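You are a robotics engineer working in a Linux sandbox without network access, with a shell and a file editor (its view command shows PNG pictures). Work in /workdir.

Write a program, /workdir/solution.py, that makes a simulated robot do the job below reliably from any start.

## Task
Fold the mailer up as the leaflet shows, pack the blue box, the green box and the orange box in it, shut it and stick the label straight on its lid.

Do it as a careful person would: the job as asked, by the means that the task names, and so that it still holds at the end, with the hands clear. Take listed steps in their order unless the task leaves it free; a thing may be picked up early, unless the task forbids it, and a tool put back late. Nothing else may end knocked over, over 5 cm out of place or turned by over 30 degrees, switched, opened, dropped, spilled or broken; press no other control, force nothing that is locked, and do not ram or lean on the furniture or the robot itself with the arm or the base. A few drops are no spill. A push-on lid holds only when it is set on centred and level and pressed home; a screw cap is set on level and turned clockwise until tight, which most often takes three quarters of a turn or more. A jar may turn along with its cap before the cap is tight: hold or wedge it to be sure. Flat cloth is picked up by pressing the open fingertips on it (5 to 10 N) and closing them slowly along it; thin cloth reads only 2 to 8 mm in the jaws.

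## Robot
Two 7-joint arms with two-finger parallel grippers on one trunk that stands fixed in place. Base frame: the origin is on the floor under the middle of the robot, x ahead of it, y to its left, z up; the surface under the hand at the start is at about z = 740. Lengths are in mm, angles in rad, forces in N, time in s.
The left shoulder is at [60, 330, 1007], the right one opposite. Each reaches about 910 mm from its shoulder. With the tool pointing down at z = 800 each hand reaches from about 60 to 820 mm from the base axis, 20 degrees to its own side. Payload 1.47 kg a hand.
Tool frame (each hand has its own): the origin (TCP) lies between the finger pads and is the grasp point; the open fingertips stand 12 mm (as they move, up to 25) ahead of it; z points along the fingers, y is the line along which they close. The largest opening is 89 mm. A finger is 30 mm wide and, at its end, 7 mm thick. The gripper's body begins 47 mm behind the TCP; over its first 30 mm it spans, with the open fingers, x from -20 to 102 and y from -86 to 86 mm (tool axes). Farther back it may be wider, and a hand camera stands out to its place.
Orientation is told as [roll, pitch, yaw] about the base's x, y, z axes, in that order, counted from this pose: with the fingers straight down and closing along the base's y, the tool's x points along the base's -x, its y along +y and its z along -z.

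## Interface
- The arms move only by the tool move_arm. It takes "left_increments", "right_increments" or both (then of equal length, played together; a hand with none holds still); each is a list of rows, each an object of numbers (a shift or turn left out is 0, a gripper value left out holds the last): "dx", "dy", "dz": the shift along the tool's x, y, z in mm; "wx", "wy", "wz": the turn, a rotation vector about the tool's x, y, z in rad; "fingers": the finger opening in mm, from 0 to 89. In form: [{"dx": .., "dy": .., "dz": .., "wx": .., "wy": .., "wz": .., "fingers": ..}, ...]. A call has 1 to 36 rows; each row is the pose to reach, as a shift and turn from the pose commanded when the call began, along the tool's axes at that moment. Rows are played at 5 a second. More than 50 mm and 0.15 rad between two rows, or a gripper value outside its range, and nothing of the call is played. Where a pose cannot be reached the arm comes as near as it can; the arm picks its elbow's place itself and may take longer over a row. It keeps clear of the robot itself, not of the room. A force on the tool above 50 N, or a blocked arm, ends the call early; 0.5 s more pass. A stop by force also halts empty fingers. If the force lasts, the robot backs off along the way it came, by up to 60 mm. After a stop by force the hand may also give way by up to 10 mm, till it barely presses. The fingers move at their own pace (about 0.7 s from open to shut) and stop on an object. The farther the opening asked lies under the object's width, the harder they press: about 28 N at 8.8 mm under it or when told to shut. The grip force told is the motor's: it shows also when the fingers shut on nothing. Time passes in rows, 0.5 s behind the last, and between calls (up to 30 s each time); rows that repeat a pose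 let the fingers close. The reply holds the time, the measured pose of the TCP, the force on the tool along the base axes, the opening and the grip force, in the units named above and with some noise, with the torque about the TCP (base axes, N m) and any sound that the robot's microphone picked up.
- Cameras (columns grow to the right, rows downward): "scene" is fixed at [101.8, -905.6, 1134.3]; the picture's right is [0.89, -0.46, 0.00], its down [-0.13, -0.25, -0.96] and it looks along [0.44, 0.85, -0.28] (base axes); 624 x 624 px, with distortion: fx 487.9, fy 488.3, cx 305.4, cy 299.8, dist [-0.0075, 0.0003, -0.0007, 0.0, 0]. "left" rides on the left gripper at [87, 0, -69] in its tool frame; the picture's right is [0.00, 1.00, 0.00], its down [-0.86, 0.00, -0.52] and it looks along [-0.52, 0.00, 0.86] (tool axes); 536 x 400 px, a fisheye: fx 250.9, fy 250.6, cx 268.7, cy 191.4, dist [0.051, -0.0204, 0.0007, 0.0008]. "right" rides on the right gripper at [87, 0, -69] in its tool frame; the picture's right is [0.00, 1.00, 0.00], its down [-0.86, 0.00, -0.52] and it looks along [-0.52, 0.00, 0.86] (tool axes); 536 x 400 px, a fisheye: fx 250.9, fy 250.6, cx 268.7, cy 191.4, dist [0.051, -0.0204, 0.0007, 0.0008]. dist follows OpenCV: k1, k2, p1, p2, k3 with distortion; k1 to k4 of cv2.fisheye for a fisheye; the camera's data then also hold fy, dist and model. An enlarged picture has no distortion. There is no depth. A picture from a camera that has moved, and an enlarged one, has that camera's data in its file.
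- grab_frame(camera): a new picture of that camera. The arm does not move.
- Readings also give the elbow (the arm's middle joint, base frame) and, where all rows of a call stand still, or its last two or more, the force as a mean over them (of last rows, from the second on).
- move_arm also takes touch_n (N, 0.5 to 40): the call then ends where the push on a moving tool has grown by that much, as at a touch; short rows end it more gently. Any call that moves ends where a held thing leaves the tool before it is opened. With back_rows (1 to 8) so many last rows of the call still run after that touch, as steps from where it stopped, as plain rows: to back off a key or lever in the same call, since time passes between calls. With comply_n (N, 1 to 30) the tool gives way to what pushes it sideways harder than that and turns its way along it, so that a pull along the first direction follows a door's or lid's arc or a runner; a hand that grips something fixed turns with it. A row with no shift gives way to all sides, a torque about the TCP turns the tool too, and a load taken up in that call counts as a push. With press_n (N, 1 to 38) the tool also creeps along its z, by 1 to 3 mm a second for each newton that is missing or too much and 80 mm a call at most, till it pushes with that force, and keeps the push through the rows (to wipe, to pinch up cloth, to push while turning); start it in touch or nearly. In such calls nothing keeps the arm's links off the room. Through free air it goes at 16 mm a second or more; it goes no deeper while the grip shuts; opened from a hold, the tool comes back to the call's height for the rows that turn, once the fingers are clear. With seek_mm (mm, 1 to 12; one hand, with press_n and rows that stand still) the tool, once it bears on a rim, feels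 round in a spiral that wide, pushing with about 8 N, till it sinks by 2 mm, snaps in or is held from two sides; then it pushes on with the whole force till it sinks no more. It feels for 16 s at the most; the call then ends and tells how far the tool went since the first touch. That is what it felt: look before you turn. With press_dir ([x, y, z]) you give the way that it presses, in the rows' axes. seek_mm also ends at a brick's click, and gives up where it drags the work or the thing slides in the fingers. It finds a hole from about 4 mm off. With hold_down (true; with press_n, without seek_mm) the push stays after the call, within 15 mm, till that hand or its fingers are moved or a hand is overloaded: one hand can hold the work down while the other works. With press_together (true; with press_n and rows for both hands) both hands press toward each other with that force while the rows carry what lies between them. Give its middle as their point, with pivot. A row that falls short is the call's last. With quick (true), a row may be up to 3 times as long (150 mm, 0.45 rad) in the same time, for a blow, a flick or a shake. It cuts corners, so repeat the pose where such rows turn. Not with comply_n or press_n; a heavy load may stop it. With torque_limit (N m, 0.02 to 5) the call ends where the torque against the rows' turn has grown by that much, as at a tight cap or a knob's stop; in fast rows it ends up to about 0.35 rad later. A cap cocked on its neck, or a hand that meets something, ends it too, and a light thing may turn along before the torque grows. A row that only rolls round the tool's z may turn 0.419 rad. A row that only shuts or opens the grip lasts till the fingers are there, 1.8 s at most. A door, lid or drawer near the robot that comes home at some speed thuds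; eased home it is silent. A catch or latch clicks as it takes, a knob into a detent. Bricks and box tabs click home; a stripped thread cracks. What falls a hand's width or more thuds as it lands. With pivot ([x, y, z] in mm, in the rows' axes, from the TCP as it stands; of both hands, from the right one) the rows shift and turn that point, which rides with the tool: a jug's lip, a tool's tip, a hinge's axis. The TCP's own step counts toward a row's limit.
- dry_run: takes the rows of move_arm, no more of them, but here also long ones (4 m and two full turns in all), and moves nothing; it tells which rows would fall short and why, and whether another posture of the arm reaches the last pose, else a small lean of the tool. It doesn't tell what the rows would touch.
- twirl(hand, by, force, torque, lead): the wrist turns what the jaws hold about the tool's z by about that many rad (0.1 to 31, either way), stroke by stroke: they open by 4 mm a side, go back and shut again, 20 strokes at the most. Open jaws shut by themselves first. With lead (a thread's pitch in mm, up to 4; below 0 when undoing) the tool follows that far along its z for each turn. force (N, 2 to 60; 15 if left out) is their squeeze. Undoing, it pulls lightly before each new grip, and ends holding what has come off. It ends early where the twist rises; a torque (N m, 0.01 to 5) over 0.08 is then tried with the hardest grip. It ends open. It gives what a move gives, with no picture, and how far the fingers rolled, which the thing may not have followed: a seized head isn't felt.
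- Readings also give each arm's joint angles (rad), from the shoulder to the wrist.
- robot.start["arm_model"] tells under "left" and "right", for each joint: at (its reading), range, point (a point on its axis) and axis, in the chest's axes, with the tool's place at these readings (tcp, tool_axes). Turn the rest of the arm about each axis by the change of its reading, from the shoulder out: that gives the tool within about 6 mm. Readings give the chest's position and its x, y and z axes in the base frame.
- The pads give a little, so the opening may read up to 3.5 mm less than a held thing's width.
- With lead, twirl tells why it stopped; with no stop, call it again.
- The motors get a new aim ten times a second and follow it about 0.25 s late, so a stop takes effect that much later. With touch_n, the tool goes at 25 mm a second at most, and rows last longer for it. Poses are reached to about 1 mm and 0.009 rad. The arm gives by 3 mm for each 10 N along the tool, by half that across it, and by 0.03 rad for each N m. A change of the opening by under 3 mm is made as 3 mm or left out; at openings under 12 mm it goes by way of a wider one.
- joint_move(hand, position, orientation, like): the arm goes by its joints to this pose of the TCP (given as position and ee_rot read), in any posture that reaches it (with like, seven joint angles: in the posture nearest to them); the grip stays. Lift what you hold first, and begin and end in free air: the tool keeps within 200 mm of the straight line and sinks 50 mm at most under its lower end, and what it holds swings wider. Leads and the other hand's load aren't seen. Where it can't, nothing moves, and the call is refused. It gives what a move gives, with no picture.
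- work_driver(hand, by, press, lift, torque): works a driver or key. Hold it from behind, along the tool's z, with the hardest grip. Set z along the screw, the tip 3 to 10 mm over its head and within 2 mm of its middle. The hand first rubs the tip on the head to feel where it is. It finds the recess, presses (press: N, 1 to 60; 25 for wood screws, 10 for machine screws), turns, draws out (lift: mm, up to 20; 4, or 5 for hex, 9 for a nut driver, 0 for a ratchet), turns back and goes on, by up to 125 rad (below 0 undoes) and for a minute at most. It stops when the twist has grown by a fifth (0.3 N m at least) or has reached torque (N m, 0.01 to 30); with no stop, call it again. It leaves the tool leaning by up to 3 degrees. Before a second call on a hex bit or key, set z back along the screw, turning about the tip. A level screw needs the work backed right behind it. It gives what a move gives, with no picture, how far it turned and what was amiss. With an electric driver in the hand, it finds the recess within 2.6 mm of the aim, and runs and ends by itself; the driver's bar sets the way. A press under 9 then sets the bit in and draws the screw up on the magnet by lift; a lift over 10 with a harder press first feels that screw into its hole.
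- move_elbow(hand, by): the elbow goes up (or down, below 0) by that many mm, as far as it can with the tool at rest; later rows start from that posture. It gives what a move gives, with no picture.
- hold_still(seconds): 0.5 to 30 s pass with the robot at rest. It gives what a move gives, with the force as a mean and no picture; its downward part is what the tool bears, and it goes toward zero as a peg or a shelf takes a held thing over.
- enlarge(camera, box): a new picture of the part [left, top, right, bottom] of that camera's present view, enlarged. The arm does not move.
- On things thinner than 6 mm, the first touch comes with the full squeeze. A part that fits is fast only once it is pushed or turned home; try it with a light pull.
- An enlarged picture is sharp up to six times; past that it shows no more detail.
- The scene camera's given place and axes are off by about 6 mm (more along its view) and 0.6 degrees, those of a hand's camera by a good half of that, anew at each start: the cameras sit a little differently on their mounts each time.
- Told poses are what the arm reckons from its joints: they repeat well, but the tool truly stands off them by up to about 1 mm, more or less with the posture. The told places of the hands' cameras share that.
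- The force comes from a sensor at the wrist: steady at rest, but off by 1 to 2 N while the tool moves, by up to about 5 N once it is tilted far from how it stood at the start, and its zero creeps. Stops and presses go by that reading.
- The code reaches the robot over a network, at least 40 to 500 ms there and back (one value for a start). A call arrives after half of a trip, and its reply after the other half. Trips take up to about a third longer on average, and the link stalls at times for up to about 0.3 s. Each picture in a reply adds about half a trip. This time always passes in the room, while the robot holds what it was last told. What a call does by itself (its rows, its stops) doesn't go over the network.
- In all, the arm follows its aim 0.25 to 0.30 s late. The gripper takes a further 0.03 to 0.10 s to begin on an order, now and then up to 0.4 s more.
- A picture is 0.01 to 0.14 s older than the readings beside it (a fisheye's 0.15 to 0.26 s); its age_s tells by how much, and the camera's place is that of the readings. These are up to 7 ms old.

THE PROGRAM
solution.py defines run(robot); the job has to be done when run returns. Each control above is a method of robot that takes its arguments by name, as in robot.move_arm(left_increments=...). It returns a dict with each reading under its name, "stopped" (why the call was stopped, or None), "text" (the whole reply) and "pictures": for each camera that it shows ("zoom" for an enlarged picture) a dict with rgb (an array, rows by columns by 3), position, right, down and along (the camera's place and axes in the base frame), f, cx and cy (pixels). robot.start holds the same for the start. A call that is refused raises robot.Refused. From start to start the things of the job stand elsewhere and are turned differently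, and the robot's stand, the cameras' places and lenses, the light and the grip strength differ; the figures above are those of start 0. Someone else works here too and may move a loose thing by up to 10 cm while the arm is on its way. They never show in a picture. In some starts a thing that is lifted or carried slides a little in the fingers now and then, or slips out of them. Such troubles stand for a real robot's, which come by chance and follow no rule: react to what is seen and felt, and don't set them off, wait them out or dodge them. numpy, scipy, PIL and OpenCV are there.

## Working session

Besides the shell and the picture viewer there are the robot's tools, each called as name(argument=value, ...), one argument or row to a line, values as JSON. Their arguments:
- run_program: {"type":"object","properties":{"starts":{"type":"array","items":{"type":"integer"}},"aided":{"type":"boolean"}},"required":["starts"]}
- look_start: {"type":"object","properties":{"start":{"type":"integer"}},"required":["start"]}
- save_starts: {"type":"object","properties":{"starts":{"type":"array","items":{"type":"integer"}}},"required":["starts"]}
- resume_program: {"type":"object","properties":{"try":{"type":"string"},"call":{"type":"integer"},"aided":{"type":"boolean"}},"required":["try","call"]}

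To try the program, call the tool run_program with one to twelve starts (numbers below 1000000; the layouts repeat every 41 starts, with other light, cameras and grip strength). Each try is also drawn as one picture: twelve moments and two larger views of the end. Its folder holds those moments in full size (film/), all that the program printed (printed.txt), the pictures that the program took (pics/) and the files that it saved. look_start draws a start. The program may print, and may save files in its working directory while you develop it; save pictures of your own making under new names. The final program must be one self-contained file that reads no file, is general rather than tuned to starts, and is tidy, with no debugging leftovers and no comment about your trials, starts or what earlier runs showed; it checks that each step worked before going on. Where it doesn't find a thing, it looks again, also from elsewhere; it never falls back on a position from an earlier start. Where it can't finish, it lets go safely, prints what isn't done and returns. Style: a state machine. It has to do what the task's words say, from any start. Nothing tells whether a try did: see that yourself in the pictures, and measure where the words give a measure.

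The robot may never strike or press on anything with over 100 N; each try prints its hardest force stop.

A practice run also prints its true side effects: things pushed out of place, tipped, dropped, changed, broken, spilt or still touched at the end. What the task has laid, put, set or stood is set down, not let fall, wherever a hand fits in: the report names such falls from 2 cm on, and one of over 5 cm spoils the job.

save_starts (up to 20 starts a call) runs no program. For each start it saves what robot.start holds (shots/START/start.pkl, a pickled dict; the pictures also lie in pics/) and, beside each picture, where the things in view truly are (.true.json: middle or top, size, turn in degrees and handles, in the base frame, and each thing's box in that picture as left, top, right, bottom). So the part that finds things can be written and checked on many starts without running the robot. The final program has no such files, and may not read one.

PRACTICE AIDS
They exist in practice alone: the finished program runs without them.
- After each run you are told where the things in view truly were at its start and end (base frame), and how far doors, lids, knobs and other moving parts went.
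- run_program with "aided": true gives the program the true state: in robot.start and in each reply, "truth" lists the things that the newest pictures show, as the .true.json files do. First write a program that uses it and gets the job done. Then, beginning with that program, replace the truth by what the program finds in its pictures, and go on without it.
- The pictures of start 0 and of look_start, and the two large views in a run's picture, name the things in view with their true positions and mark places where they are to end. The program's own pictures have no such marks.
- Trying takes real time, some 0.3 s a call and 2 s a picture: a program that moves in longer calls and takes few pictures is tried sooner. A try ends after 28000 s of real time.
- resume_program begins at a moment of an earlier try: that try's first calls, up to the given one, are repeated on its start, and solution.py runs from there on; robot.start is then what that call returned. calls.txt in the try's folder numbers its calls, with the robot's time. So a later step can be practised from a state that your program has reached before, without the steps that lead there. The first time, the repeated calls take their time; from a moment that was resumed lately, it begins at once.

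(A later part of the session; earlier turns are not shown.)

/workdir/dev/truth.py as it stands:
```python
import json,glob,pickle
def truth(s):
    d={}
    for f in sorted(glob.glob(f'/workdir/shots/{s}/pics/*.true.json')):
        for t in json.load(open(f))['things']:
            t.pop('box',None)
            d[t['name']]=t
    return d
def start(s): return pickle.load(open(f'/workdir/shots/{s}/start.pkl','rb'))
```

```bash
cd /workdir; cat dev/src/b_sight.py; cat dev/dbg.py; cat dev/src.py
```

```text
# ---------------------------------------------------------------- the mailer's blank

def rectangle(x0, x1, y0, y1):
    return [(x0, y0), (x1, y0), (x1, y1), (x0, y1)]


def make_panels():
    """name: (parent, point on the hinge, hinge axis, outline in the flat blank)."""
    ear = np.array([(90, 54.3), (133.5, 54.3), (137.5, 58.3), (137.5, 103.5), (112.5, 118), (90, 119.3)])
    wing = np.array([(82, 125), (91, 126), (100, 129), (113, 136), (126, 148), (143, 167), (143, 193), (82, 214)])
    inner = np.array([(171, -48.7), (239.5, -45.8), (239.5, 45.8), (171, 48.7)])
    tuck = [(-78, 222.1), (78, 222.1), (78, 270), (73, 281), (62, 286), (-62, 286), (-73, 281), (-78, 270)]
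    panels = {'base': (None, (0, 0), X, rectangle(-93.2, 93.2, -51.5, 51.5)),
              'front': ('base', (0, -51.5), -X, rectangle(-90, 90, -122.2, -51.5)),
              'back': ('base', (0, 51.5), X, rectangle(-90, 90, 51.5, 122.4)),
              'lid': ('back', (0, 122.4), X, rectangle(-82, 82, 122.4, 222.1)),
              'tuck': ('lid', (0, 222.1), X, tuck)}
    for side, hand in HAND.items():
        for name, parent, hinge, outline in (
                ('front ear', 'front', 90, ear * (1, -1)), ('back ear', 'back', 90, ear), ('wing', 'lid', 82, wing),
                ('outer', 'base', 93.2, rectangle(93.2, 164.3, -52.8, 52.8)),
                ('top', hand + ' outer', 164.3, rectangle(164.3, 171, -48.7, 48.7)), ('inner', hand + ' top', 171, inner)):
            panels[f'{hand} {name}'] = (parent, (side * hinge, 0), -side * Y, np.array(outline) * (side, 1))
    return panels


def sample_outline(outline, spacing=5):
    """Points along a convex outline, the outward normals there, and which of them are clear of the corners."""
    outline = np.c_[outline, np.full(len(outline), 1.5)]
    points, normals, clear = [], [], []
    for a, b in zip(outline, np.roll(outline, -1, 0)):
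        length = np.linalg.norm(b - a)
        normal = np.cross(b - a, Z) / length
        for k in np.linspace(0, 1, int(length / spacing) + 1, endpoint=False):
            points.append(a + (b - a) * k)
            normals.append(normal * np.sign(normal @ (a - outline.mean(0))))
            clear.append(min(k, 1 - k) * length > 3)
    return np.array(points), np.array(normals), np.array(clear)


PANELS = make_panels()
EDGES = {name: sample_outline(panel[3]) for name, panel in PANELS.items()}


def fold(angles):
    """Each panel's turn and shift from its place in the flat blank."""
    placed = {None: (np.eye(3), np.zeros(3))}
    for name, (parent, point, axis, _) in PANELS.items():
        R, t = placed[parent]
        if angles.get(name):
            hinge, bend = vec(*point, 1.5), turn(axis, angles[name])
            R, t = R @ bend, t + R @ (hinge - bend @ hinge)
        placed[name] = R, t
    return placed


def outlines(angles):
    placed = fold(angles)
    return {name: points @ placed[name][0].T + placed[name][1] for name, (points, _, _) in EDGES.items()}


# ---------------------------------------------------------------- pictures

CAMERA_PLACE = vec(87, 0, -69)
CAMERA_AXES = np.array([(0, 1, 0), (-0.855, 0, -0.518), (-0.518, 0, 0.855)])
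MOUNT_SPREAD = vec(4, 4, 4, 0.006, 0.006, 0.006)


def lookup(image, pixels, fill=0):
    flat = pixels.reshape(-1, pixels.shape[-2], 2).astype(np.float32)
    found = cv2.remap(image.astype(np.float32), flat, None, cv2.INTER_LINEAR, borderValue=fill)
    return found.reshape(pixels.shape[:-1])


class View:
    """A hand camera's picture, white-balanced on the gripper's own body and sorted by colour."""

    def __init__(self, picture, hand, gap, mount):
        self.hand, self.mount = hand, mount
        self.place = picture['position'] - TABLE_Z * Z
        self.axes = np.array([picture[key] for key in ('right', 'down', 'along')])
        self.focal, self.centre = vec(picture['f'], picture['fy']), vec(picture['cx'], picture['cy'])
        self.dist = picture['dist']
        rgb = cv2.GaussianBlur(picture['rgb'].astype(np.float32), (0, 0), 0.7) + 2
        body = rgb[-25:, 140:-140].reshape(-1, 3)
        log = np.log(rgb / np.median(body / body[:, 1:2], 0))
        self.grey = np.exp(log.mean(2))
        self.red, self.blue = log[..., 0] - log[..., 1], log[..., 2] - log[..., 1]
        self.valid = self.open_field(gap)
        self.table = self.coloured((-0.36, -0.035), (-0.1, 0.22))
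        self.level = np.median(self.grey[self.table]) if self.table.any() else 100
        self.table &= (self.grey > 0.45 * self.level) & (self.grey < 1.7 * self.level)
        self.card = self.coloured((-0.03, 0.42), (-0.6, -0.15))

    def coloured(self, red, blue):
        return self.valid & (self.red > red[0]) & (self.red < red[1]) & (self.blue > blue[0]) & (self.blue < blue[1])

    def open_field(self, gap):
        """The part of the picture that neither the lens's rim nor the gripper hides."""
        mask = np.zeros(self.grey.shape, np.uint8)
        cv2.circle(mask, tuple(self.centre.astype(int).tolist()), 285, 1, -1)
        tip = reach(gap)
        parts = [[(x, side * y, z) for x in (-17, 17) for y, z in (
            (gap / 2 - 1, tip + 1), (gap / 2 + 13, tip + 1), (gap / 2 + 14, tip - 30), (gap / 2 - 1, tip - 50),
            (gap / 2 + 36, tip - 50), (gap / 2 + 36, -70), (12, -70))] for side in (1, -1)]
        parts.append([(x, y, z) for x in (-22, 22) for y in np.linspace(-50, 50, 7) for z in (-45, -90)])
        for part in parts:
            pixels = self.lens((np.array(part) - CAMERA_PLACE) @ CAMERA_AXES.T)
            cv2.fillConvexPoly(mask, cv2.convexHull(pixels.astype(np.int32)), 0)
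        return mask > 0

    def lens(self, rays):
        radius = np.hypot(rays[..., 0], rays[..., 1]) + 1e-9
        angle = np.minimum(np.arctan2(radius, rays[..., 2]), 1.7)
        bent = angle * np.polyval([*self.dist[::-1], 1], angle ** 2)
        return rays[..., :2] * (bent / radius)[..., None] * self.focal + self.centre

    def project(self, points, mount=None):
        """Pixels of points in the table frame; `mount` corrects the camera's told place and axes."""
        mount = self.mount if mount is None else mount
        rays = (points - self.place) @ self.axes.T - mount[:3]
        return self.lens(rays - np.cross(mount[3:], rays))

    def flat(self, image, grid, z=0.0):
        """An image's values at a grid of places on a level plane."""
        return lookup(image, self.project(grid + z * Z))


class Map:
    """A square grid over the table."""

    def __init__(self, x0, x1, y0, y1, cell):
        self.corner, self.cell = vec(x0, y0), cell
        x, y = np.meshgrid(np.arange(x0, x1, cell), np.arange(y0, y1, cell))
        self.grid = np.stack([x, y, 0 * x], -1).astype(float)

    def cells(self, points):
        return (points[..., :2] - self.corner) / self.cell

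    def paint(self, polygons):
        image = np.zeros(self.grid.shape[:2], np.uint8)
        for polygon in polygons:
            cv2.fillPoly(image, [np.round(self.cells(polygon) * 16).astype(np.int32)], 1, shift=4)
        return image

    def match(self, evidence, stencil, yaws):
        """The frame at which a stencil (a function of the yaw, centred) best fits the evidence, and its score."""
        best = -np.inf, None
        for yaw in yaws:
            kernel = stencil(yaw).astype(np.float32)
            score = cv2.filter2D(evidence.astype(np.float32), -1, kernel / abs(kernel).sum(), borderType=cv2.BORDER_CONSTANT)
            if score.max() > best[0]:
                best = score.max(), Frame(*self.grid.reshape(-1, 3)[score.argmax(), :2], yaw)
        return best


def crossings(profile, offsets, level):
    """Where each profile (a row) falls through its level, nearest to offset 0; nan where it does not."""
    high = profile - level
    falls = (high[:, :-1] > 0) & (high[:, 1:] <= 0)
    spots = offsets[:-1] + (offsets[1] - offsets[0]) * high[:, :-1] / np.where(falls, high[:, :-1] - high[:, 1:], 1)
    spots = np.where(falls, spots, np.inf)
    found = spots[np.arange(len(spots)), abs(spots).argmin(1)]
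    return np.where(np.isfinite(found), found, np.nan)


def unit(v):
    return v / (np.linalg.norm(v, axis=-1, keepdims=True) + 1e-9)


# ---------------------------------------------------------------- finding the mailer

def spot_mailer(views, angles, guess=None):
    """The mailer's rough place, from its silhouette as the cameras throw it on the table."""
    area, stamp = Map(100, 950, -600, 600, 5), Map(-400, 401, -400, 400.1, 5)
    evidence = np.clip(sum(view.flat(2.0 * view.card - view.valid, area.grid) for view in views), -1, 1)
    shapes = list(outlines(angles).values())
    eye = views[0].place - (guess or Frame(*views[0].place[:2], 0)).origin

    def stencil(yaw):
        turned = [shape @ turn(Z, yaw).T for shape in shapes]
        inside = stamp.paint([eye + (p - eye) * eye[2] / np.maximum(eye[2] - p[:, 2:], 80) for p in turned])
        ring = cv2.dilate(inside, np.ones((9, 9), np.uint8)) - inside
        return inside / inside.sum() - ring / ring.sum()

    return area.match(evidence, stencil, np.arange(-180, 180, 4) if guess is None else guess.yaw + np.arange(-24, 25, 3))


def mailer_edges(view, frame, angles, span):
    """Points of the blank that show against the table, with where the picture has them and their normals there."""
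    placed, found = fold(angles), []
    cover = np.zeros(view.card.shape, np.uint8)
    for shape in outlines(angles).values():
        cv2.fillPoly(cover, [np.round(view.project(frame.points(shape)) * 16).astype(np.int32)], 1, shift=4)
    offsets = np.arange(-span, span + 0.1, 0.5)
    for name, (points, normals, clear) in EDGES.items():
        R, t = placed[name]

        def pixels(p):
            return view.project(frame.points(p @ R.T + t))

        points, normals = points[clear], normals[clear]
        middle = pixels(points)
        along = unit(pixels(points + np.cross(normals, Z)) - middle)
        out = np.c_[along[:, 1], -along[:, 0]]
        out *= np.sign(((pixels(points + normals) - middle) * out).sum(1))[:, None]
        points = points + 1.5 * Z * np.sign(((pixels(points + Z) - middle) * out).sum(1))[:, None]
        middle = pixels(points)
        spot = crossings(lookup(view.red - view.blue, middle[:, None] + offsets[:, None] * out[:, None]), offsets, 0.2)
        edge = middle + np.nan_to_num(spot)[:, None] * out
        good = (np.isfinite(spot) & (lookup(cover, middle + 3 * out) + lookup(cover, middle + 6 * out) == 0)
                & (lookup(view.card, edge - 3.5 * out) > 0.5) & (lookup(view.table, edge + 4 * out) > 0.3))
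        if good.any():
            found.append((view, name, points[good], edge[good], out[good]))
    return found


def fit_mailer(views, frame, angles, free=(), calibrate=False):
    """Refine the mailer's place, the `free` hinge angles and, if asked, the cameras' mounts, on its edges.

    Gives the place, the angles and the number of edge points that agree.
    """
    mounts = {view.hand: view.mount for view in views} if calibrate else {}
    expected = vec(*[angles.get(name, 0) for name in free])
    state = np.r_[frame, 0, expected, np.ravel(list(mounts.values()))]

    def unpack(state):
        return (Frame(*state[:3]), {**angles, **dict(zip(free, state[4:]))},
                dict(zip(mounts, state[4 + len(free):].reshape(-1, 6))))

    def misses(state, edges):
        frame, angles, trial = unpack(state)
        placed, errors = fold(angles), []
        for view in views:
            mine = [edge for edge in edges if edge[0] is view]
            if mine:
                points = np.vstack([p @ placed[name][0].T + placed[name][1] for _, name, p, _, _ in mine])
                seen, out = (np.vstack([edge[i] for edge in mine]) for i in (3, 4))
                errors.append(((view.project(frame.points(points), trial.get(view.hand)) - seen) * out).sum(1) + state[3])
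        return np.concatenate(errors)

    def residuals(state, edges, scale):
        errors = misses(state, edges) / scale
        return np.r_[np.sign(errors) * np.sqrt(np.log1p(errors ** 2)), 3 * state[3], (state[4:4 + len(free)] - expected) / 15,
                     (state[4 + len(free):].reshape(-1, 6) / MOUNT_SPREAD).ravel()]

    for span, scale in ((14, 4), (8, 2), (5, 1), (3.5, 0.7)):
        edges = [edge for view in views for edge in mailer_edges(view, *unpack(state)[:2], span)]
        if sum(len(edge[2]) for edge in edges) < 20:
            return frame, angles, 0
        state = least_squares(residuals, state, args=(edges, scale), x_scale='jac', max_nfev=12).x
        for hand, mount in unpack(state)[2].items():
            mounts[hand][:] = mount
    return (*unpack(state)[:2], int((abs(misses(state, edges)) < 1.2).sum()))


def eye(target, bearing, elevation, distance):
    """Pose whose camera looks at a target from a bearing, with the open fingers on the far side."""
    R = leaning(bearing, 58.8 - elevation, bearing - 180)
    camera = target + distance * vec(cos(bearing) * cos(elevation), sin(bearing) * cos(elevation), sin(elevation))
    return Pose(camera - R @ CAMERA_PLACE, R, 89)


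# ---------------------------------------------------------------- finding the boxes, the label and free room

BOXES = {'green': (vec(70, 40, 16), ((-9, -0.3), (-9, -0.1))),
         'orange': (vec(60, 38, 16), ((0.45, 9), (-9, -0.3))),
         'blue': (vec(84, 42, 17), ((-9, -0.3), (0.24, 9)))}
LABEL_Z = 60.0
BEARINGS = np.array([(cos(a), sin(a)) for a in range(0, 360, 15)])


def spot_box(view, name, area, floor=0.0):
    """A box's frame and its extents there (it may lie on any face), or None."""
    size, colour = BOXES[name]
    level = floor + 12
    mask = (view.flat(view.coloured(*colour), area.grid, level) > 0.5).astype(np.uint8)
    mask = cv2.morphologyEx(mask, cv2.MORPH_OPEN, np.ones((2, 2), np.uint8))
    count, blobs = cv2.connectedComponents(cv2.dilate(mask, np.ones((int(24 / area.cell),) * 2, np.uint8)))
    best = 3.0, None
    for blob in range(1, count):
        points = area.grid[(blobs == blob) & (mask > 0)][:, :2] - area.cell / 2
        if not 250 < len(points) * area.cell ** 2 < 8000:
            continue
        support = (points @ BEARINGS.T).max(0) + area.cell / 2
        centre, _, slant = cv2.minAreaRect(points.astype(np.float32))
        for order, doubt in (((0, 1, 2), 0), ((0, 2, 1), 0.7), ((1, 2, 0), 1.0)):
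            extents = size[list(order)]
            corners = np.array(list(itertools.product((-0.5, 0.5), (-0.5, 0.5), (0, 1)))) * extents + floor * Z

            def misses(frame):
                rays = Frame(*frame).points(corners) - view.place
                thrown = view.place + rays * (level - view.place[2]) / rays[:, 2:]
                return (thrown[:, :2] @ BEARINGS.T).max(0) - support

            for yaw in (slant, slant + 90):
                fit = least_squares(misses, (*centre, yaw))
                error = np.sqrt(np.mean(fit.fun ** 2)) + doubt
                if error < best[0]:
                    best = error, (Frame(*fit.x), extents)
    return best[1]


def spot_label(view, area, level=LABEL_Z):
    """The frame of the label (y from the barcode to the address) that lies at a level, or None."""
    white = view.coloured((-0.09, 0.12), (-0.14, 0.1)) & (view.grey > 1.25 * view.level)
    stamp = Map(-60, 61, -60, 61, area.cell)

    def stencil(yaw):
        x, y, _ = np.moveaxis(stamp.grid @ turn(Z, yaw), -1, 0)
        paper, code = (abs(x) < 28) & (abs(y) < 38), (abs(x) < 18) & (abs(y + 20) < 7)
        margin = paper & ((abs(x) > 22) | (abs(y + 6) < 4) | (abs(y + 35) < 3) | (abs(y - 23) < 3))
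        ring = ~paper & (abs(x) < 36) & (y > -46) & ((y < 38) | ((y < 44) & (abs(x) > 23)))
        return margin / margin.sum() - 0.8 * ring / ring.sum() - 0.2 * code / code.sum()

    score, frame = area.match(view.flat(white, area.grid, level), stencil, np.arange(-180, 180, 6))
    if score < 0.3:
        return None
    points, normals, clear = sample_outline(rectangle(-28, 28, -38, 38), 2.5)
    keep = clear & ((points[:, 1] < 37) | (abs(points[:, 0]) > 22))
    points, normals = points[keep] * (1, 1, 0) + level * Z, normals[keep]
    for span in (7, 4):
        offsets = np.arange(-span, span + 0.1, 0.25)
        profile = lookup(view.grey, view.project(frame.points(points[:, None] + offsets[:, None] * normals[:, None])))
        bright, dark = profile[:, :len(offsets) // 2 + 4].max(1), profile[:, -1]
        spot = crossings(profile, offsets, (bright + dark)[:, None] / 2)
        good = np.isfinite(spot) & (bright > 1.2 * dark)
        if good.sum() < 30:
            return None
        seen = frame.points(points[good] + spot[good, None] * normals[good])
        fit = least_squares(lambda v: ((Frame(*v[:3]).local(seen) - points[good]) * normals[good]).sum(1) - v[3],
                            (*frame, 0), loss='cauchy', f_scale=0.5)
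        frame = Frame(*fit.x[:3])
    return frame if (abs(fit.fun) < 1).sum() >= 30 else None


# ---- debugging wrapper (not part of the final program)
import builtins, time as _time, traceback, pickle
_log = open('log.txt', 'w')
def log(*a): builtins.print(*a, file=_log, flush=True)
def print(*a): log('PRINT', *a); builtins.print(*a)
def r1(v): return np.round(np.array(v, float), 1).tolist()
class Spy:
    def __init__(s, robot, n=0): s.r = robot; s.n = n; s.truth = {}; s.seen = []; s.t = 0; s.scene = (robot.start.get('pictures') or {}).get('scene'); s.note(robot.start)
    def note(s, r):
        s.t = r.get('time_s', s.t)
        if r.get('truth'):
            s.seen = [t['name'] for t in r['truth']]; s.truth.update({t['name']: t for t in r['truth']})
    def __getattr__(s, k):
        f = getattr(s.r, k)
        if k in ('start', 'Refused'): return f
        def call(*a, **o):
            s.n += 1
            try: r = f(*a, **o)
            except s.r.Refused as e: log('  REFUSED #%d' % s.n, k, str(e)[:150]); raise
            s.note(r)
            notes = [l for l in r['text'].split('\n') if l and not l.startswith(('left_', 'right_', 'chest', 'time_s', 'stops so far'))]
            if k in ('move_arm', 'joint_move', 'hold_still') and notes and 'as was asked' not in str(r['stopped']): log('  NOTE #%d' % s.n, k, str(notes)[:260])
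            return r
        return call
    def angles(s):
        sh = lambda n: ''.join(w[0] for w in n.split()[1:]) if n != 'mailer lid' else 'lid'
        return ' '.join('%s=%.0f' % (sh(n), s.truth[n]['now']) for n in sorted(s.seen) if 'now' in s.truth[n] and abs(s.truth[n]['now']) > 1.5)
    def mailer(s):
        m = s.truth.get('mailer'); return Frame(*m['centre'][:2], m['yaw']) if 'mailer' in s.seen else None
    def zoom(s, p, half=170):
        if s.scene is None: s.scene = s.grab_frame(camera='scene')['pictures']['scene']
        c = s.scene; d = p + TABLE_Z * Z - c['position']; z = d @ c['along']; u = vec(d @ c['right'], d @ c['down']) * c['f'] / z + (c['cx'], c['cy'])
        h = min(300, half * c['f'] / z); u = np.clip(u, h, 623 - h)
        s.enlarge(camera='scene', box=[int(u[0] - h), int(u[1] - h), int(u[0] + h), int(u[1] + h)]); log('   @ #%d' % s.n, s.angles(), s.mailer() and r1(s.mailer()))
import glob
def source(): return ''.join(open(f).read() for f in sorted(glob.glob('/workdir/dev/src/*.py')))
exec(source())
import json, pickle, time
from PIL import Image
from truth import truth, start
def pic(path):
    c=json.load(open(path.replace('.png','.json'))); c['rgb']=np.array(Image.open(path).convert('RGB'))
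    for k in ('position','right','down','along','dist'): c[k]=np.array(c[k])
    return c
def r1(v): return np.round(np.array(v,float),1).tolist()
def save(ims,cols,path='/workdir/dev/o.png'):
    ims=list(ims)
    while len(ims)%cols: ims.append(ims[0]*0)
    Image.fromarray(np.vstack([np.hstack(ims[i:i+cols]) for i in range(0,len(ims),cols)]).astype(np.uint8)).save(path)
```

```bash
cd /workdir; for f in lib1 s2 s3 e14 e15 s4; do echo "=== $f"; cat dev/$f.py; done
```

```text
=== lib1
import numpy as np, cv2, builtins
from scipy.spatial.transform import Rotation as Rot
_log=open('log.txt','w')
def print(*a): builtins.print(*a,file=_log,flush=True)
R0=np.diag([-1.,1,-1])
def rv(v): return Rot.from_rotvec(v).as_matrix()
def Rz(a): return rv([0,0,np.radians(a)])
def Rx(a): return rv([np.radians(a),0,0])
def Ry(a): return rv([0,np.radians(a),0])
def A(*v): return np.array(v,float)
def sin(a): return np.sin(np.radians(a))
def cos(a): return np.cos(np.radians(a))
def tip(g): return -30+np.sqrt(55**2-(g/2-9.03)**2)
def r1(v): return np.round(v,1).tolist()
def project(c,P):
    d=np.asarray(P,float)-c['position']; x=d@c['right']; y=d@c['down']; z=d@c['along']
    return np.stack([c['f']*x/z+c['cx'],c['f']*y/z+c['cy']],-1)
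def aim(cam,lx=0,ly=0): return Rx(-ly)@Ry(lx)@Rz(cam)@R0
def P(point,R,g=0,toward=None,off=None):
    """pose in the mailer frame: fingertip middle (or the tip of the pad on side `toward`) at point"""
    loc=A(0,0,tip(g))
    if toward is not None: loc[1]=np.sign(R[:,1]@A(*toward))*g/2
    if off is not None: loc=loc+off
    return (A(*point)-R@loc,R,g)
S=np.diag([-1.,1,1])
def mir(q,s=-1): return q if s>0 else (S@q[0],S@q[1]@np.diag([1.,-1,1]),q[2])
def _r(a,t):
    c,s=np.cos(t),np.sin(t); x,y,z=a
    K=np.array([[0,-z,y],[z,0,-x],[-y,x,0]]); return np.eye(3)+s*K+(1-c)*K@K
JAX=np.array([(0,0,1),(0,1,0)]*3+[(0,0,1)],float)
JPT=np.array([(0,0,0),(0,0,0),(0,0,293),(52.5,0,293),(-25,0,635.5),(-25,0,635.5),(-101,0,732.5)],float)
TCP0=np.array([-101,0,882.4]); TOOL0=np.diag([-1.,-1,1])
JLO=np.array([-3.05,-2.02,-3.05,-0.05,-3.05,-1.65,-3.05]); JHI=np.array([3.05,2.05,3.05,3.15,3.05,3.1,3.05])
SH=np.array([60,-330,1007.]); MY=np.diag([1.,-1,1])
def fk(q):
    R=np.eye(3); t=SH.copy(); ax=[]; pt=[]
    for a,p,v in zip(JAX,JPT,q):
        ax.append(R@a); pt.append(R@p+t); Q=_r(a,v); t=t+R@(p-Q@p); R=R@Q
    return R@TCP0+t,R@TOOL0,np.array(ax),np.array(pt)
def ik(h,p,R,q,like=None,n=60):
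    if h=='left': p,R=MY@p,MY@R@MY
    q=np.array(q,float)
    for i in range(n):
        a,B,ax,pt=fk(q); e=np.r_[(p-a)/300,Rot.from_matrix(R@B.T).as_rotvec()]
        J=np.vstack([np.cross(ax,a-pt).T/300,ax.T]); Ji=J.T@np.linalg.inv(J@J.T+1e-3*np.eye(6)); d=Ji@e
        if like is not None and i<n-8: d+=0.3*(np.eye(7)-Ji@J)@((like-q)*np.array([1,1,1,0,0,0,0]))
        elif abs(e).max()<1e-4: break
        q=np.clip(q+d*min(1,0.4/abs(d).max()),JLO,JHI)
    return q,np.linalg.norm(e[:3])*300+np.linalg.norm(e[3:])*300
def posture(h,W):
    path=[W[0]]
    for (p,R),(p2,R2) in zip(W,W[1:]):
        w=Rot.from_matrix(R2@R.T).as_rotvec(); n=int(max(np.linalg.norm(w)/0.25,np.linalg.norm(p2-p)/60))+1
        path+=[(p+(p2-p)*k/n,rv(w*k/n)@R) for k in range(1,n+1)]
    best=(None,1e9)
    for like in ((-0.4,0.6,1.0,2.0),(0.5,0.3,0,2.0)):
        for j7 in (-2,0,2):
            q0,e=ik(h,*W[0],[*like,0,0.5,j7],A(*like,0,0,0),40); q=q0; cost=0
            for p,R in path:
                q,e=ik(h,p,R,q,None,8); m=np.minimum(q-JLO,JHI-q)
                cost=max(cost,min(e,50)+10*np.maximum(0,0.4-m).sum()+max(0,abs(q[4])-1)+max(0,0.25-q[1])*3)
                if cost>best[1]: break
            if cost<best[1]: best=(q0,cost)
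    return best
class B:
    def __init__(s,robot,n=0):
        s.r=robot; s.last=robot.start; s.cmd={}; s.truth={}; s.n=n; s.k={}; s.Rm=np.eye(3); s.c=np.zeros(3); s.scene=None
        if 'left_position' not in s.last: s.last=robot.hold_still(seconds=0.5); s.n+=1
        for h in ('left','right'): s.cmd[h]=(s.pos(h),s.rot(h),s.last[h+'_finger_gap']); s.k[h]=2
        s.tr(robot.start); s.scene=(robot.start.get('pictures') or {}).get('scene')
    def tr(s,r):
        s.seen=[]
        for t in r.get('truth') or []: s.truth[t['name']]=t; s.seen.append(t['name'])
    def frame(s,c=None,yaw=None):
        if c is None: m=s.truth['mailer']; c=m['centre']; yaw=m['yaw']
        s.c=A(c[0],c[1],740); s.Rm=Rz(yaw); s.yaw=yaw
    def pos(s,h): return np.array(s.last[h+'_position'])
    def rot(s,h): return Rot.from_euler('xyz',s.last[h+'_ee_rot']).as_matrix()@R0
    def F(s,h): return s.Rm.T@np.array(s.last[h+'_contact_force'])
    def loc(s,p): return s.Rm.T@(p-s.c)
    def at(s,h): q=s.cmd[h]; return (s.loc(q[0]),s.Rm.T@q[1],q[2])
    def tippos(s,h,toward=None):
        R=s.Rm.T@s.rot(h); g=s.last[h+'_finger_gap']; return s.loc(s.pos(h))-P((0,0,0),R,g,toward)[0]
    def dense(s,paths,step,turn):
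        n=max(len(v) for v in paths.values()); out={h:[] for h in paths}; cur={h:s.cmd[h] for h in paths}
        for i in range(n):
            nx={}
            for h,v in paths.items():
                q=v[min(i,len(v)-1)]; nx[h]=(s.c+s.Rm@q[0],s.Rm@q[1],q[2])
            w={h:Rot.from_matrix(nx[h][1]@cur[h][1].T).as_rotvec() for h in paths}
            m=max(max(1,int(np.ceil(np.linalg.norm(nx[h][0]-cur[h][0])/step-1e-6)),int(np.ceil(np.linalg.norm(w[h])/turn))) for h in paths)
            for h in paths:
                a,b=cur[h],nx[h]
                out[h]+=[(a[0]+(b[0]-a[0])*j/m,rv(w[h]*j/m)@a[1],b[2]) for j in range(1,m+1)]
            cur=nx
        return out
    def play(s,paths,step=40,turn=0.13,**o):
        paths=s.dense(paths,step,turn); n=len(next(iter(paths.values())))
        if 'press_dir' in o: o['press_dir']=[float(x) for x in s.cmd[next(iter(paths))][1].T@s.Rm@A(*o['press_dir'])]
        k=-36
        while k+36<n:
            k+=36
            kw={}
            for h,v in paths.items():
                p0,Rc,_=s.cmd[h]; rows=[]
                for p,R,g in v[k:k+36]:
                    d=Rc.T@(p-p0); w=Rot.from_matrix(Rc.T@R).as_rotvec()
                    row=dict(zip(('dx','dy','dz','wx','wy','wz'),map(float,(*d,*w))))
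                    row['fingers']=float(np.clip(g,0,89)); rows.append(row)
                kw[h+'_increments']=rows
            s.last=s.r.move_arm(**kw,**o); s.n+=1
            for h,v in paths.items():
                s.cmd[h]=v[k:k+36][-1]
                e=s.pos(h)-s.cmd[h][0]; w=Rot.from_matrix(s.rot(h)@s.cmd[h][1].T).as_rotvec()
                if s.last['stopped'] or 'press_n' in o or [n for n in s.note() if not n.startswith('heard')]:
                    if s.note() and 'as was asked' not in str(s.last['stopped']): print('NOTE #%d'%s.n,h,r1(e),r1(np.degrees(w)),s.last[h+'_joint angles'],s.note())
                    s.cmd[h]=(s.pos(h),s.rot(h),s.cmd[h][2]); s.k[h]=0
                elif np.linalg.norm(s.F(h))<1.0:
                    s.k[h]+=1; a=1/min(s.k[h],12)
                    if np.linalg.norm(e)>4 or np.linalg.norm(w)>0.05: print('OFF #%d'%s.n,h,r1(e),r1(np.degrees(w)),s.last[h+'_joint angles']); a=1; s.k[h]=1
                    s.cmd[h]=(s.cmd[h][0]+a*e,rv(a*w)@s.cmd[h][1],s.cmd[h][2])
            if 'left the tool' in str(s.last['stopped']): k+=int(s.last['stopped'].split('row ')[1].split()[0])-36; continue
            if s.last['stopped'] and 'as was asked' not in str(s.last['stopped']) and 'touch_n' not in o: s.zoom(); raise RuntimeError(s.last['stopped'])
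            if s.last['stopped']: break
        return s.last
    def note(s): return [l for l in s.last['text'].split('\n') if l and not l.startswith(('left_','right_','chest','time_s','left joints','right joints','stops so far'))]
    def go(s,h,*qs,**o): return s.play({h:list(qs)},**o)
    def by(s,h,d,g=None,**o):
        q=s.at(h); return s.go(h,(q[0]+A(*d),q[1],q[2] if g is None else g),**o)
    def grip(s,h,g): q=s.at(h); return s.go(h,*[(q[0],q[1],g)]*3)
    def hold(s,h,q,n=30):
        s.go(h,(q[0]+A(0,0,60),q[1],q[2]),(q[0]+A(0,0,6),q[1],q[2]))
        s.go(h,*[s.at(h)]*5,press_n=n,press_dir=(0,0,-1),hold_down=True); s.show(h,'hold')
    def show(s,h,tag=''):
        print(tag,h[0],'#%d'%s.n,'tip',r1(s.tippos(h)),'err',r1(s.Rm.T@(s.pos(h)-s.cmd[h][0])),'F',r1(s.F(h)),'g',s.last[h+'_finger_gap'],*[n[:50] for n in s.note()])
    def zoom(s,p=(0,0,50),half=170,tag=''):
        p=s.c+s.Rm@A(*p)
        if s.scene is None: s.scene=s.grab('scene')
        u=project(s.scene,p); hh=min(300,half*s.scene['f']/((p-s.scene['position'])@s.scene['along']))
        u=np.clip(u,hh,623-hh)
        r=s.r.enlarge(camera='scene',box=[int(u[0]-hh),int(u[1]-hh),int(u[0]+hh),int(u[1]+hh)]); s.n+=1; s.tr(r); s.angles(tag); return r['pictures']['zoom']
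    def grab(s,c):
        r=s.r.grab_frame(camera=c); s.n+=1; s.tr(r); return r['pictures'][c]
    def angles(s,tag=''):
        sh=lambda n:''.join(w[0] for w in n.split()[1:]) if n!='mailer lid' else 'lid'
        m=s.truth.get('mailer')
        print('   @',tag,'#%d'%s.n,' '.join('%s=%.0f'%(sh(n),s.truth[n]['now']) for n in sorted(s.seen) if 'now' in s.truth[n] and abs(s.truth[n]['now'])>0.7), (m['centre'],m['yaw'],m['tilt']) if 'mailer' in s.seen else '')
    def table(s,h,q):
        s.go(h,(q[0]+A(0,0,60),q[1],q[2]),(q[0]+A(0,0,5),q[1],q[2]))
        s.go(h,(q[0]-A(0,0,4),q[1],q[2]),step=1.5,touch_n=1.5); z=s.loc(s.pos(h))[2]-q[0][2]; print('table',h,round(z,2)); return z

    def jump(s,h,q,*then):
        W=[(s.c+s.Rm@v[0],s.Rm@v[1]) for v in (q,*then)]; p,R=W[0]
        j,cost=posture(h,W)
        s.last=s.r.joint_move(hand=h,position=[float(v) for v in p],orientation=[float(v) for v in Rot.from_matrix(R@R0).as_euler('xyz')],like=[float(v) for v in j]); s.n+=1
        s.cmd[h]=(s.pos(h),s.rot(h),s.cmd[h][2]); s.k[h]=0; print('jump',h[0],round(cost,1),np.round(j,1).tolist(),np.round(s.last[h+'_joint angles'],1).tolist(),*s.note())
        return s.go(h,q)
    def swing(s,h,q):
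        """to pose q, rolling the way round that joint 7 allows"""
        p0,Ra,g=s.at(h); Rb=q[1]
        D=Ra.T@Rb; tw=np.arctan2(D[1,0]-D[0,1],D[0,0]+D[1,1]); sg=1 if h=='right' else -1
        j=s.last[h+'_joint angles'][6]
        tw=min((tw-2*np.pi,tw,tw+2*np.pi),key=lambda t:abs(j+sg*t))
        w=Rot.from_matrix(Rb@rv([0,0,-tw])@Ra.T).as_rotvec(); n=max(1,int(abs(tw)/0.5)+1)
        return s.go(h,*[(p0+(q[0]-p0)*k/n,rv(w*k/n)@Ra@rv([0,0,tw*k/n]),q[2]) for k in range(1,n+1)],step=48,turn=0.145)
def up(q,d=60,g=None): return (q[0]+A(0,0,d),q[1],q[2] if g is None else g)
def back(q,d=60,g=None): return (q[0]-d*q[1][:,2],q[1],q[2] if g is None else g)
def jaw(q,g): return (q[0],q[1],g)
def about(q,R,c): return (A(*c)+R@(q[0]-A(*c)),R@q[1],q[2])
def shift(q,d): return (q[0]+A(*d),q[1],q[2])
def fwall(th,X,d=25,lean=0,cam=0,g=0):
    q=P((X,-51.5-(71-d)*cos(th),1.5+(71-d)*sin(th)),aim(cam,lean,th-90),0); return jaw(q,g)
TIPS=np.array([(x,y,z) for sx in (1,-1) for sy in (1,-1) for x,y,z in ((12*sx,6*sy,0),(16*sx,6*sy,-4),(8.5*sx,11.5*sy,-5))],float)
def poke(point,n,R):
    """shut fingers touch, with their foremost corner, the plane through point whose normal n looks at the hand"""
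    n=A(*n); return P(A(*point)-n*(TIPS@R.T@n).min(),R,0)
def tilted(az,tilt,cam):
    """hand's top leans by tilt toward the compass direction az (0 = +x, 90 = +y)"""
    return rv(A(-sin(az),cos(az),0)*np.radians(tilt))@Rz(cam)@R0
def high(q,z=300): return (A(q[0][0],q[0][1],max(z,q[0][2])),q[1],q[2])
def fly(b,h,q,*then):
    if b.at(h)[0][2]<299: b.go(h,high(b.at(h)))
    W=[(b.c+b.Rm@v[0],b.Rm@v[1]) for v in (q,*then)]; j,cost=posture(h,W); Q=high(q); p,R=b.c+b.Rm@Q[0],b.Rm@Q[1]
    for k in (.25,.5,.75,1): j,_=ik(h,W[0][0]+(p-W[0][0])*k,R,j,None,10)
    b.last=b.r.joint_move(hand=h,position=[float(v) for v in p],orientation=[float(v) for v in Rot.from_matrix(R@R0).as_euler('xyz')],like=[float(v) for v in j]); b.n+=1
    b.cmd[h]=(b.pos(h),b.rot(h),b.cmd[h][2]); b.k[h]=0; b.go(h,q); print('fly',h[0],round(cost,1),np.round(j,1).tolist(),np.round(b.last[h+'_joint angles'],1).tolist())
B.jump=fly
=== s2
def press(b,h,q,n,pull=(0,0,0)):
    b.go(h,up(q,5)); q=b.at(h)
    b.go(h,*[q]*3,*[shift(q,A(*pull)*k/3) for k in (1,2,3,3)],press_n=n,press_dir=(0,0,-1),hold_down=True); b.show(h,'hold')
def unpress(b,h,d=60):
    q=b.at(h); b.go(h,up(q,18),step=9); b.cmd[h]=(b.pos(h),b.rot(h),q[2]); b.k[h]=0; b.by(h,(0,0,d))
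HAND={1:'right',-1:'left'}
class Flap:
    def __init__(s,o,az,L,cam,G=70): s.o=A(*o,0); s.az=az; s.u=A(cos(az),sin(az),0); s.L=L; s.cam=cam; s.G=G; s.z=0
    def d(s,th): return s.u*cos(th)+A(0,0,sin(th))
    def n(s,th): return s.u*sin(th)-A(0,0,cos(th))
    def pad(s,th,tilt,pre,g=None,off=0): return P(s.o+s.d(th)*(s.L-pre)+A(0,0,s.z)+s.n(th)*off,tilted(s.az,tilt,s.cam),s.G if g is None else g,s.u)
    def tipat(s,th,T,D=14,pre=0):
        R=tilted(s.az,T,s.cam); ax=R[:,2]; inw=-(s.u*cos(T)-A(0,0,sin(T))); E=s.o+A(0,0,1.5)+s.d(th)*s.L+s.n(th)*1.5
        if th+T<90: return P(E+D*ax-inw*(11.5-pre),R,0)
        return poke(E-s.d(th)*D,s.n(th),R)
    def held(s,th,depth,g=0): return jaw(P(s.o+s.d(th)*(s.L-depth)+A(0,0,1.5),tilted(s.az,90-th,s.cam),0),g)
def nick(b,h,f,pre,top=58,tilt=14):
    f.z=0; f.z=b.table(h,f.pad(0,3.5,-6))-0.5
    T=lambda th:np.interp(th,(0,top),(3.5,tilt)); Q=lambda th:np.interp(th,(0,24,60),(pre,pre,min(pre-1,6)))
    b.go(h,*[f.pad(0,3.5,p) for p in (-6,-2,2,(2+pre)/2,pre,pre)],*[f.pad(th,T(th),Q(th)) for th in (*range(3,25,3),*range(30,top,6),top)],step=8); b.show(h,'nick')
    b.go(h,f.pad(top-10,tilt,3),f.pad(top-20,tilt,-10),up(f.pad(top-20,tilt,-12),22))
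def push(b,h,f,to,T=26,rest=None,D=21):
    t0=np.degrees(np.arcsin(19/f.L)); q=shift(f.tipat(t0,T,14),f.u*10)
    b.go(h,up(q,45),up(q,45),up(q,45),q)
    b.go(h,*[f.tipat(t,T,np.interp(t,(t0,t0+30),(14,D)),np.interp(t+T,(45,75),(3,0))) for t in (*np.arange(t0,to,8),to,to)],step=12); b.show(h,'over')
    r=0.56*to-14 if rest is None else rest
    b.go(h,*[f.tipat(t,T,D) for t in np.linspace(to,r-8,6)]); b.show(h,'back'); b.go(h,up(shift(f.tipat(r-8,T,D),f.u*8),60))
=== s3
def away(b,s,z=170): h=HAND[s]; q=b.at(h); b.go(h,(A(q[0][0],q[0][1],max(z,q[0][2])),q[1],q[2]),(A(230*s,q[0][1],max(z,q[0][2])),q[1],q[2]))
def backear(b,s,to=170):
    w,o=HAND[s],HAND[-s]; f=Flap((90*s,81),90-90*s,47.5,90)
    b.jump(w,up(f.pad(0,3.5,-6),150),f.pad(0,3.5,-6),f.tipat(30,26),f.tipat(165,26))
    q=mir(P((-10,34,8),aim(90,-25,0),0),s); b.jump(o,up(q,150),q); press(b,o,q,26,(4*s,0,0))
    nick(b,w,f,6); b.zoom((60*s,81,20),120); push(b,w,f,to); b.zoom((60*s,81,20),120)
def fgrip(s,th,g=0,lean=15): return mir(fwall(th,-40,25,-lean,0,g),s)
def frontwall(b,s,to=143):
    w,o=HAND[s],HAND[-s]; f=Flap((40*s,-51.5),-90,71,90+90*s)
    b.by(w,(60*s,-60,60)); b.jump(w,up(f.pad(0,3.5,-6),150),f.pad(0,3.5,-6),f.tipat(20,20),f.tipat(143,20),fgrip(-s,90))
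    q=b.at(o); b.go(o,*[shift(q,(0,-3*k,0)) for k in (1,2,3,3)],press_n=26,press_dir=(0,0,-1),hold_down=True); b.show(o,'hold')
    nick(b,w,f,10); b.zoom((0,0,40),170); push(b,w,f,to,20,85); b.zoom((0,0,40),170)
def holdfront(b,s,jump=True):
    h=HAND[s]; q=fgrip(-s,83,40)
    if jump: b.jump(h,up(q,130),q)
    b.go(h,up(q,60),q); b.grip(h,0); b.go(h,up(fgrip(-s,86),-2)); b.show(h,'front')
def letfront(b,s): h=HAND[s]; b.go(h,fgrip(-s,83)); b.grip(h,30); b.go(h,back(b.at(h),50))
def frontear(b,s,to=170,z=32):
    w=HAND[s]; R=aim(90); F=np.array([(x,y,0) for x in (-16,16) for y in (-6,6)]+[(x,y,0) for x in (-8.5,8.5) for y in (-11.5,11.5)])
    def orbit(al,r=34,off=1.5):
        d=A(cos(al),sin(al),0); n=A(sin(al),-cos(al),0)
        return mir(P(A(90,-51.5,z)+r*d+n*(off-(F@R.T@n).min()),R,0),s)
    b.jump(w,up(orbit(0,off=20),150),orbit(0),orbit(90),orbit(165)); b.go(w,orbit(0,off=20))
    b.go(w,*[orbit(a) for a in (*range(0,to,10),*[to]*10)]); b.show(w,'ear'); b.zoom((60*s,-20,40),120)
    b.go(w,*[orbit(a,off=3) for a in range(to-15,60,-15)],up(orbit(70,off=5),70)); b.zoom((60*s,-20,40),120)
def backwall(b,s):
    w,o=HAND[s],HAND[-s]; f=Flap((30*s,222.1),90,64,90+90*s)
    def path(ph,g=0): return Flap((30*s,51.5+170.6*cos(ph)),90,64+170.6*sin(ph),90+90*s).held(90,25,g)
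    b.jump(w,up(f.pad(0,3.5,-6),150),f.pad(0,3.5,-6),f.tipat(20,8),path(0),path(45),path(90))
    q=mir(P((-35,150,12),aim(0,-25,-20),0),s); q2=mir(P((-25,0,12),aim(0,-5,-20),0),s); b.jump(o,up(q,160),q,q2); press(b,o,q,26,(0,8,0))
    nick(b,w,f,10,tilt=6); b.zoom((0,170,40),170); push(b,w,f,115,8); b.zoom((0,170,40),170)
    q=shift(path(0,56),(0,14,0)); b.go(w,up(q,50),up(q,50),q,jaw(q,35),path(0,12),path(0),path(0),path(0)); b.show(w,'tuck')
    unpress(b,o,110); b.go(o,up(q2,110)); press(b,o,q2,14)
    b.go(w,*[path(p) for p in np.linspace(0,92,24)]); b.show(w,92); b.zoom((0,40,90),210)
    unpress(b,o,110); b.by(o,(-70*s,-30,30))
    q=hold2(s,30); b.jump(o,up(q,130),q); b.go(o,q); b.zoom((-50*s,0,60),150); b.grip(o,0); b.show(o,'ears'); b.zoom((-50*s,0,60),150)
    b.grip(w,50); b.go(w,shift(b.at(w),(0,-15,55)),shift(b.at(w),(170*s,-30,55))); b.zoom((0,40,90),210)
def hold2(s,g=0): return mir(jaw(P((-90,4,22),aim(90,0,-15),0),g),s)
def inner(t2,r,off=1.5):
    a=t2/2; n=A(cos(t2),0,sin(t2))
    return A(93.2-6.7*sin(a),0,72.6+6.7*cos(a))+r*A(-sin(t2),0,cos(t2))+off*n,n
def side(b,s,Y=0,L=-15):
    w,o=HAND[s],HAND[-s]; q=b.at(o)
    roll=lambda a:mir(about(mir(q,s),Ry(-a),(-93.2,0,0)),s)
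    def strip(t,r=134): n=A(sin(t),0,-cos(t)); return mir(P(A(93.2+r*cos(t),Y,1.5+r*sin(t))+np.interp(t,(10,55),(16,6))*n,aim(90,35,L*t/80),0),s)
    def top(t2): p,n=inner(t2,48); return mir(poke(p+A(0,Y,0),n,aim(90,np.interp(t2,(0,90),(35,0)),L)),s)
    t0=mir(P((255,Y,28),aim(90,35),0),s); b.jump(w,up(t0,150),t0,strip(50),strip(80),top(85),hold2(-s)); b.go(w,t0)
    b.go(o,*[roll(a) for a in (3,6,9,11,11)]); b.show(o,'rolled'); b.zoom((120*s,0,40),170)
    b.go(w,mir(P((229,Y,26),aim(90,35),0),s),step=8); b.show(w,'under')
    b.go(o,*[roll(a) for a in (8,5,2,0)],up(q,-2)); b.show(o,'down'); b.zoom((120*s,0,40),170)
    b.go(w,*[strip(t) for t in range(20,61,4)]); b.show(w,'60'); b.show(o); b.zoom((70*s,0,60),150)
    b.go(w,*[strip(t) for t in range(64,81,4)],*[top(t) for t in range(0,86,10)],top(85)); b.show(w,'t85'); b.zoom((70*s,0,60),150)
    def two(x,z,xo=97): return mir(P((x,Y+4,z),aim(90,0,L),xo-x,(-1,0,0)),s)
    p=mir(b.at(w),s); p=p[0]+p[1][:,2]*tip(0)
    b.go(w,*[two(p[0],p[2],p[0]+g) for g in (10,20,30,40,50,60,60)])
    b.go(w,*[two(p[0],z,p[0]+60) for z in (78,72,66)],*[two(x,z) for x,z in ((42,58),(45,50),(50,42))]); b.show(w,'in'); b.zoom((70*s,0,60),150)
    b.go(w,*[two(x,z) for x,z in ((55,36),(60,32),(65,30),(70,28))],*[two(x,28,96) for x in (75,80,84,84)]); b.show(w,'x84'); b.zoom((70*s,0,60),150)
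    q=mir(jaw(P((90,Y+4,27),aim(90,0,L),0),0),s); b.go(w,*[q]*3); b.show(w,'pinch'); b.zoom((70*s,0,60),150)
    b.go(w,*[up(q,-d) for d in (2,4,6,6)]); b.show(w,'push'); b.go(w,q); b.zoom((70*s,0,60),150)
=== e14
def tuck(b,s):
    w,o=HAND[s],HAND[-s]; f=Flap((30*s,222.1),90,64,90+90*s)
    b.jump(w,up(f.pad(0,3.5,-6),150),f.pad(0,3.5,-6),f.tipat(20,8),tpath(s,0),tpath(s,45),tpath(s,90))
    q=mir(P((-45,165,8),aim(180,-16,-15),0),s); b.jump(o,up(q,160),q); press(b,o,q,26,(0,4,0))
    nick(b,w,f,10,tilt=6); b.zoom((0,170,40),170); push(b,w,f,120,8); unpress(b,o,130); away(b,-s); b.zoom((0,170,40),170)
def tpath(s,ph,g=0): return Flap((30*s,51.5+170.6*cos(ph)),90,64+170.6*sin(ph),90+90*s).held(90,25,g)
def raiseback(b,s):
    w,o=HAND[s],HAND[-s]
    b.go(o,up(fgrip(s,91),-3)); b.show(o,'91')
    q=shift(tpath(s,0,66),(0,14,-4)); b.go(w,up(q,60),up(q,60),q,jaw(q,50),jaw(shift(q,(0,-7,2)),30),tpath(s,0,12),*[tpath(s,0)]*3); b.show(w,'tuck')
    b.go(w,*[tpath(s,p) for p in np.linspace(0,24,7)]); b.show(w,24); b.show(o); b.zoom((0,90,60),210)
    b.go(w,*[tpath(s,p) for p in np.linspace(28,91,17)]); b.show(w,91); b.show(o); b.zoom((0,40,90),210)
    letfront(b,-s); b.by(o,(-70*s,-30,30))
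    q=hold2(s,36); b.jump(o,up(q,130),q); b.go(o,q); b.zoom((-50*s,0,60),150); b.grip(o,0); b.show(o,'ears'); b.zoom((-50*s,0,60),150)
    b.grip(w,40); b.go(w,shift(b.at(w),(0,0,50)),shift(b.at(w),(170*s,-30,55))); b.zoom((0,40,90),210)
def run(robot):
    b=B(robot,96); b.frame((459,66),-86)
    holdfront(b,1); b.frame((400,95),-88); b.go('right',up(fgrip(-1,86),1),step=15); letfront(b,1); away(b,1); b.grab('scene'); b.frame()
    tuck(b,-1); b.frame(); holdfront(b,1); raiseback(b,-1); b.frame(); side(b,-1)
    b.grip('right',30); b.go('right',back(b.at('right'),70)); away(b,1); b.zoom((0,0,60),170)
    side(b,1)
    b.grip('left',30); b.grip('right',30); b.go('left',back(b.at('left'),70)); b.go('right',back(b.at('right'),70)); away(b,1); away(b,-1); b.zoom((0,0,90),170)
=== e15
def run(robot):
    b=B(robot,138); b.frame((402,91),-87)
    for h in ('left','right'): b.cmd[h]=jaw(b.cmd[h],0)
    s=-1; w='left'
    bent=lambda a:about(tpath(s,90),Rx(-a),(0,51.5,172.1)); b.go(w,*[bent(a) for a in range(0,36,5)],*[bent(35)]*20); b.zoom((0,60,120),200); b.go(w,*[bent(a) for a in range(30,0,-6)],*[tpath(s,p) for p in np.linspace(88,47,10)]); b.grip(w,30); b.go(w,shift(b.at(w),(0,-10,45)),shift(b.at(w),(-160,-130,45))); b.zoom((0,60,100),250)
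    th=b.truth['mailer back wall']['now']; b.frame()
    q=egrip(s,th,36); b.jump(w,back(q,90),q,egrip(s,92)); b.go(w,q); b.grip(w,0); b.show(w,'ear')
    b.go(w,*[egrip(s,t) for t in np.linspace(th,91,12)],up(egrip(s,91),-1)); b.show(w,'up'); b.zoom((0,0,80),200)
    b.go('right',fgrip(-1,86)); b.grip('right',24); b.go('right',back(b.at('right'),45)); away(b,1); b.zoom((0,0,80),200); b.frame()
    roll2(b,1)
    b.grip('left',30); b.go('left',back(b.at('left'),80)); away(b,-1); b.zoom((0,0,60),170); b.frame()
    roll2(b,-1)
    b.grip('left',30); b.grip('right',30); b.go('left',back(b.at('left'),80)); b.go('right',back(b.at('right'),80)); away(b,1); away(b,-1); b.zoom((0,0,90),170)
=== s4
def tpath(s,ph,g=0): return Flap((30*s,51.5+170.6*cos(ph)),90,64+170.6*sin(ph),90+90*s).held(90,25,g)
def egrip(s,th,g=0,y=29,z=26,L=26): return about(mir(jaw(P((90,y,z),aim(90,0,-L),0),g),s),Rx(th-90),(0,51.5,1.5))
def roll2(b,s,Y=18,L=-26):
    w,o=HAND[s],HAND[-s]; q=b.at(o)
    roll=lambda a:mir(about(mir(q,s),Ry(-a),(-93.2,0,0)),s)
    def strip(t,r=134): n=A(sin(t),0,-cos(t)); return mir(P(A(93.2+r*cos(t),Y,1.5+r*sin(t))+np.interp(t,(10,55),(16,6))*n,aim(90,35,L*t/80),0),s)
    def top(t2): p,n=inner(t2,48); return mir(poke(p+A(0,np.interp(t2,(0,60),(Y,-8)),0),n,aim(90,np.interp(t2,(0,90),(35,0)),L)),s)
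    def two(x,z,xo=97): return mir(P((x,np.interp(z,(35,70),(Y+4,-4)),z),aim(90,0,L),xo-x,(-1,0,0)),s)
    t0=mir(P((255,Y,28),aim(90,35),0),s); b.jump(w,up(t0,150),t0,strip(50),strip(80),top(85),two(84,14)); b.go(w,t0)
    b.go(o,*[roll(a) for a in (3,6,9,11,11)])
    b.go(w,mir(P((229,Y,26),aim(90,35),0),s),step=8)
    b.go(o,*[roll(a) for a in (8,5,2,0)],up(q,-2)); b.show(o,'down')
    b.go(w,*[strip(t) for t in range(20,81,4)],*[top(t) for t in range(0,86,10)],top(85)); b.show(w,'t85'); b.zoom((70*s,0,60),150)
    p=mir(b.at(w),s); p=p[0]+p[1][:,2]*tip(0)
    b.go(w,*[two(p[0],p[2],p[0]+g) for g in (10,20,30,40,50,60,60)],*[two(p[0],z,p[0]+60) for z in (78,72,66)],*[two(x,z) for x,z in ((42,58),(45,50),(50,42))]); b.show(w,'in'); b.zoom((70*s,0,60),150)
    b.go(w,*[two(x,z) for x,z in ((55,36),(60,32),(65,30),(70,28))],*[two(x,28,96) for x in (75,80,84,85,85)]); b.show(w,'x85'); b.zoom((70*s,0,60),150)
    b.go(w,two(85,11,96),step=2,touch_n=14); b.show(w,'palm'); b.zoom((70*s,0,60),150)
    q=mir(jaw(P((90,Y+4,24),aim(90,0,L),0),0),s); b.go(w,jaw(q,12),q,q,q,up(q,-2)); b.show(w,'pinch'); b.zoom((70*s,0,60),150)
```

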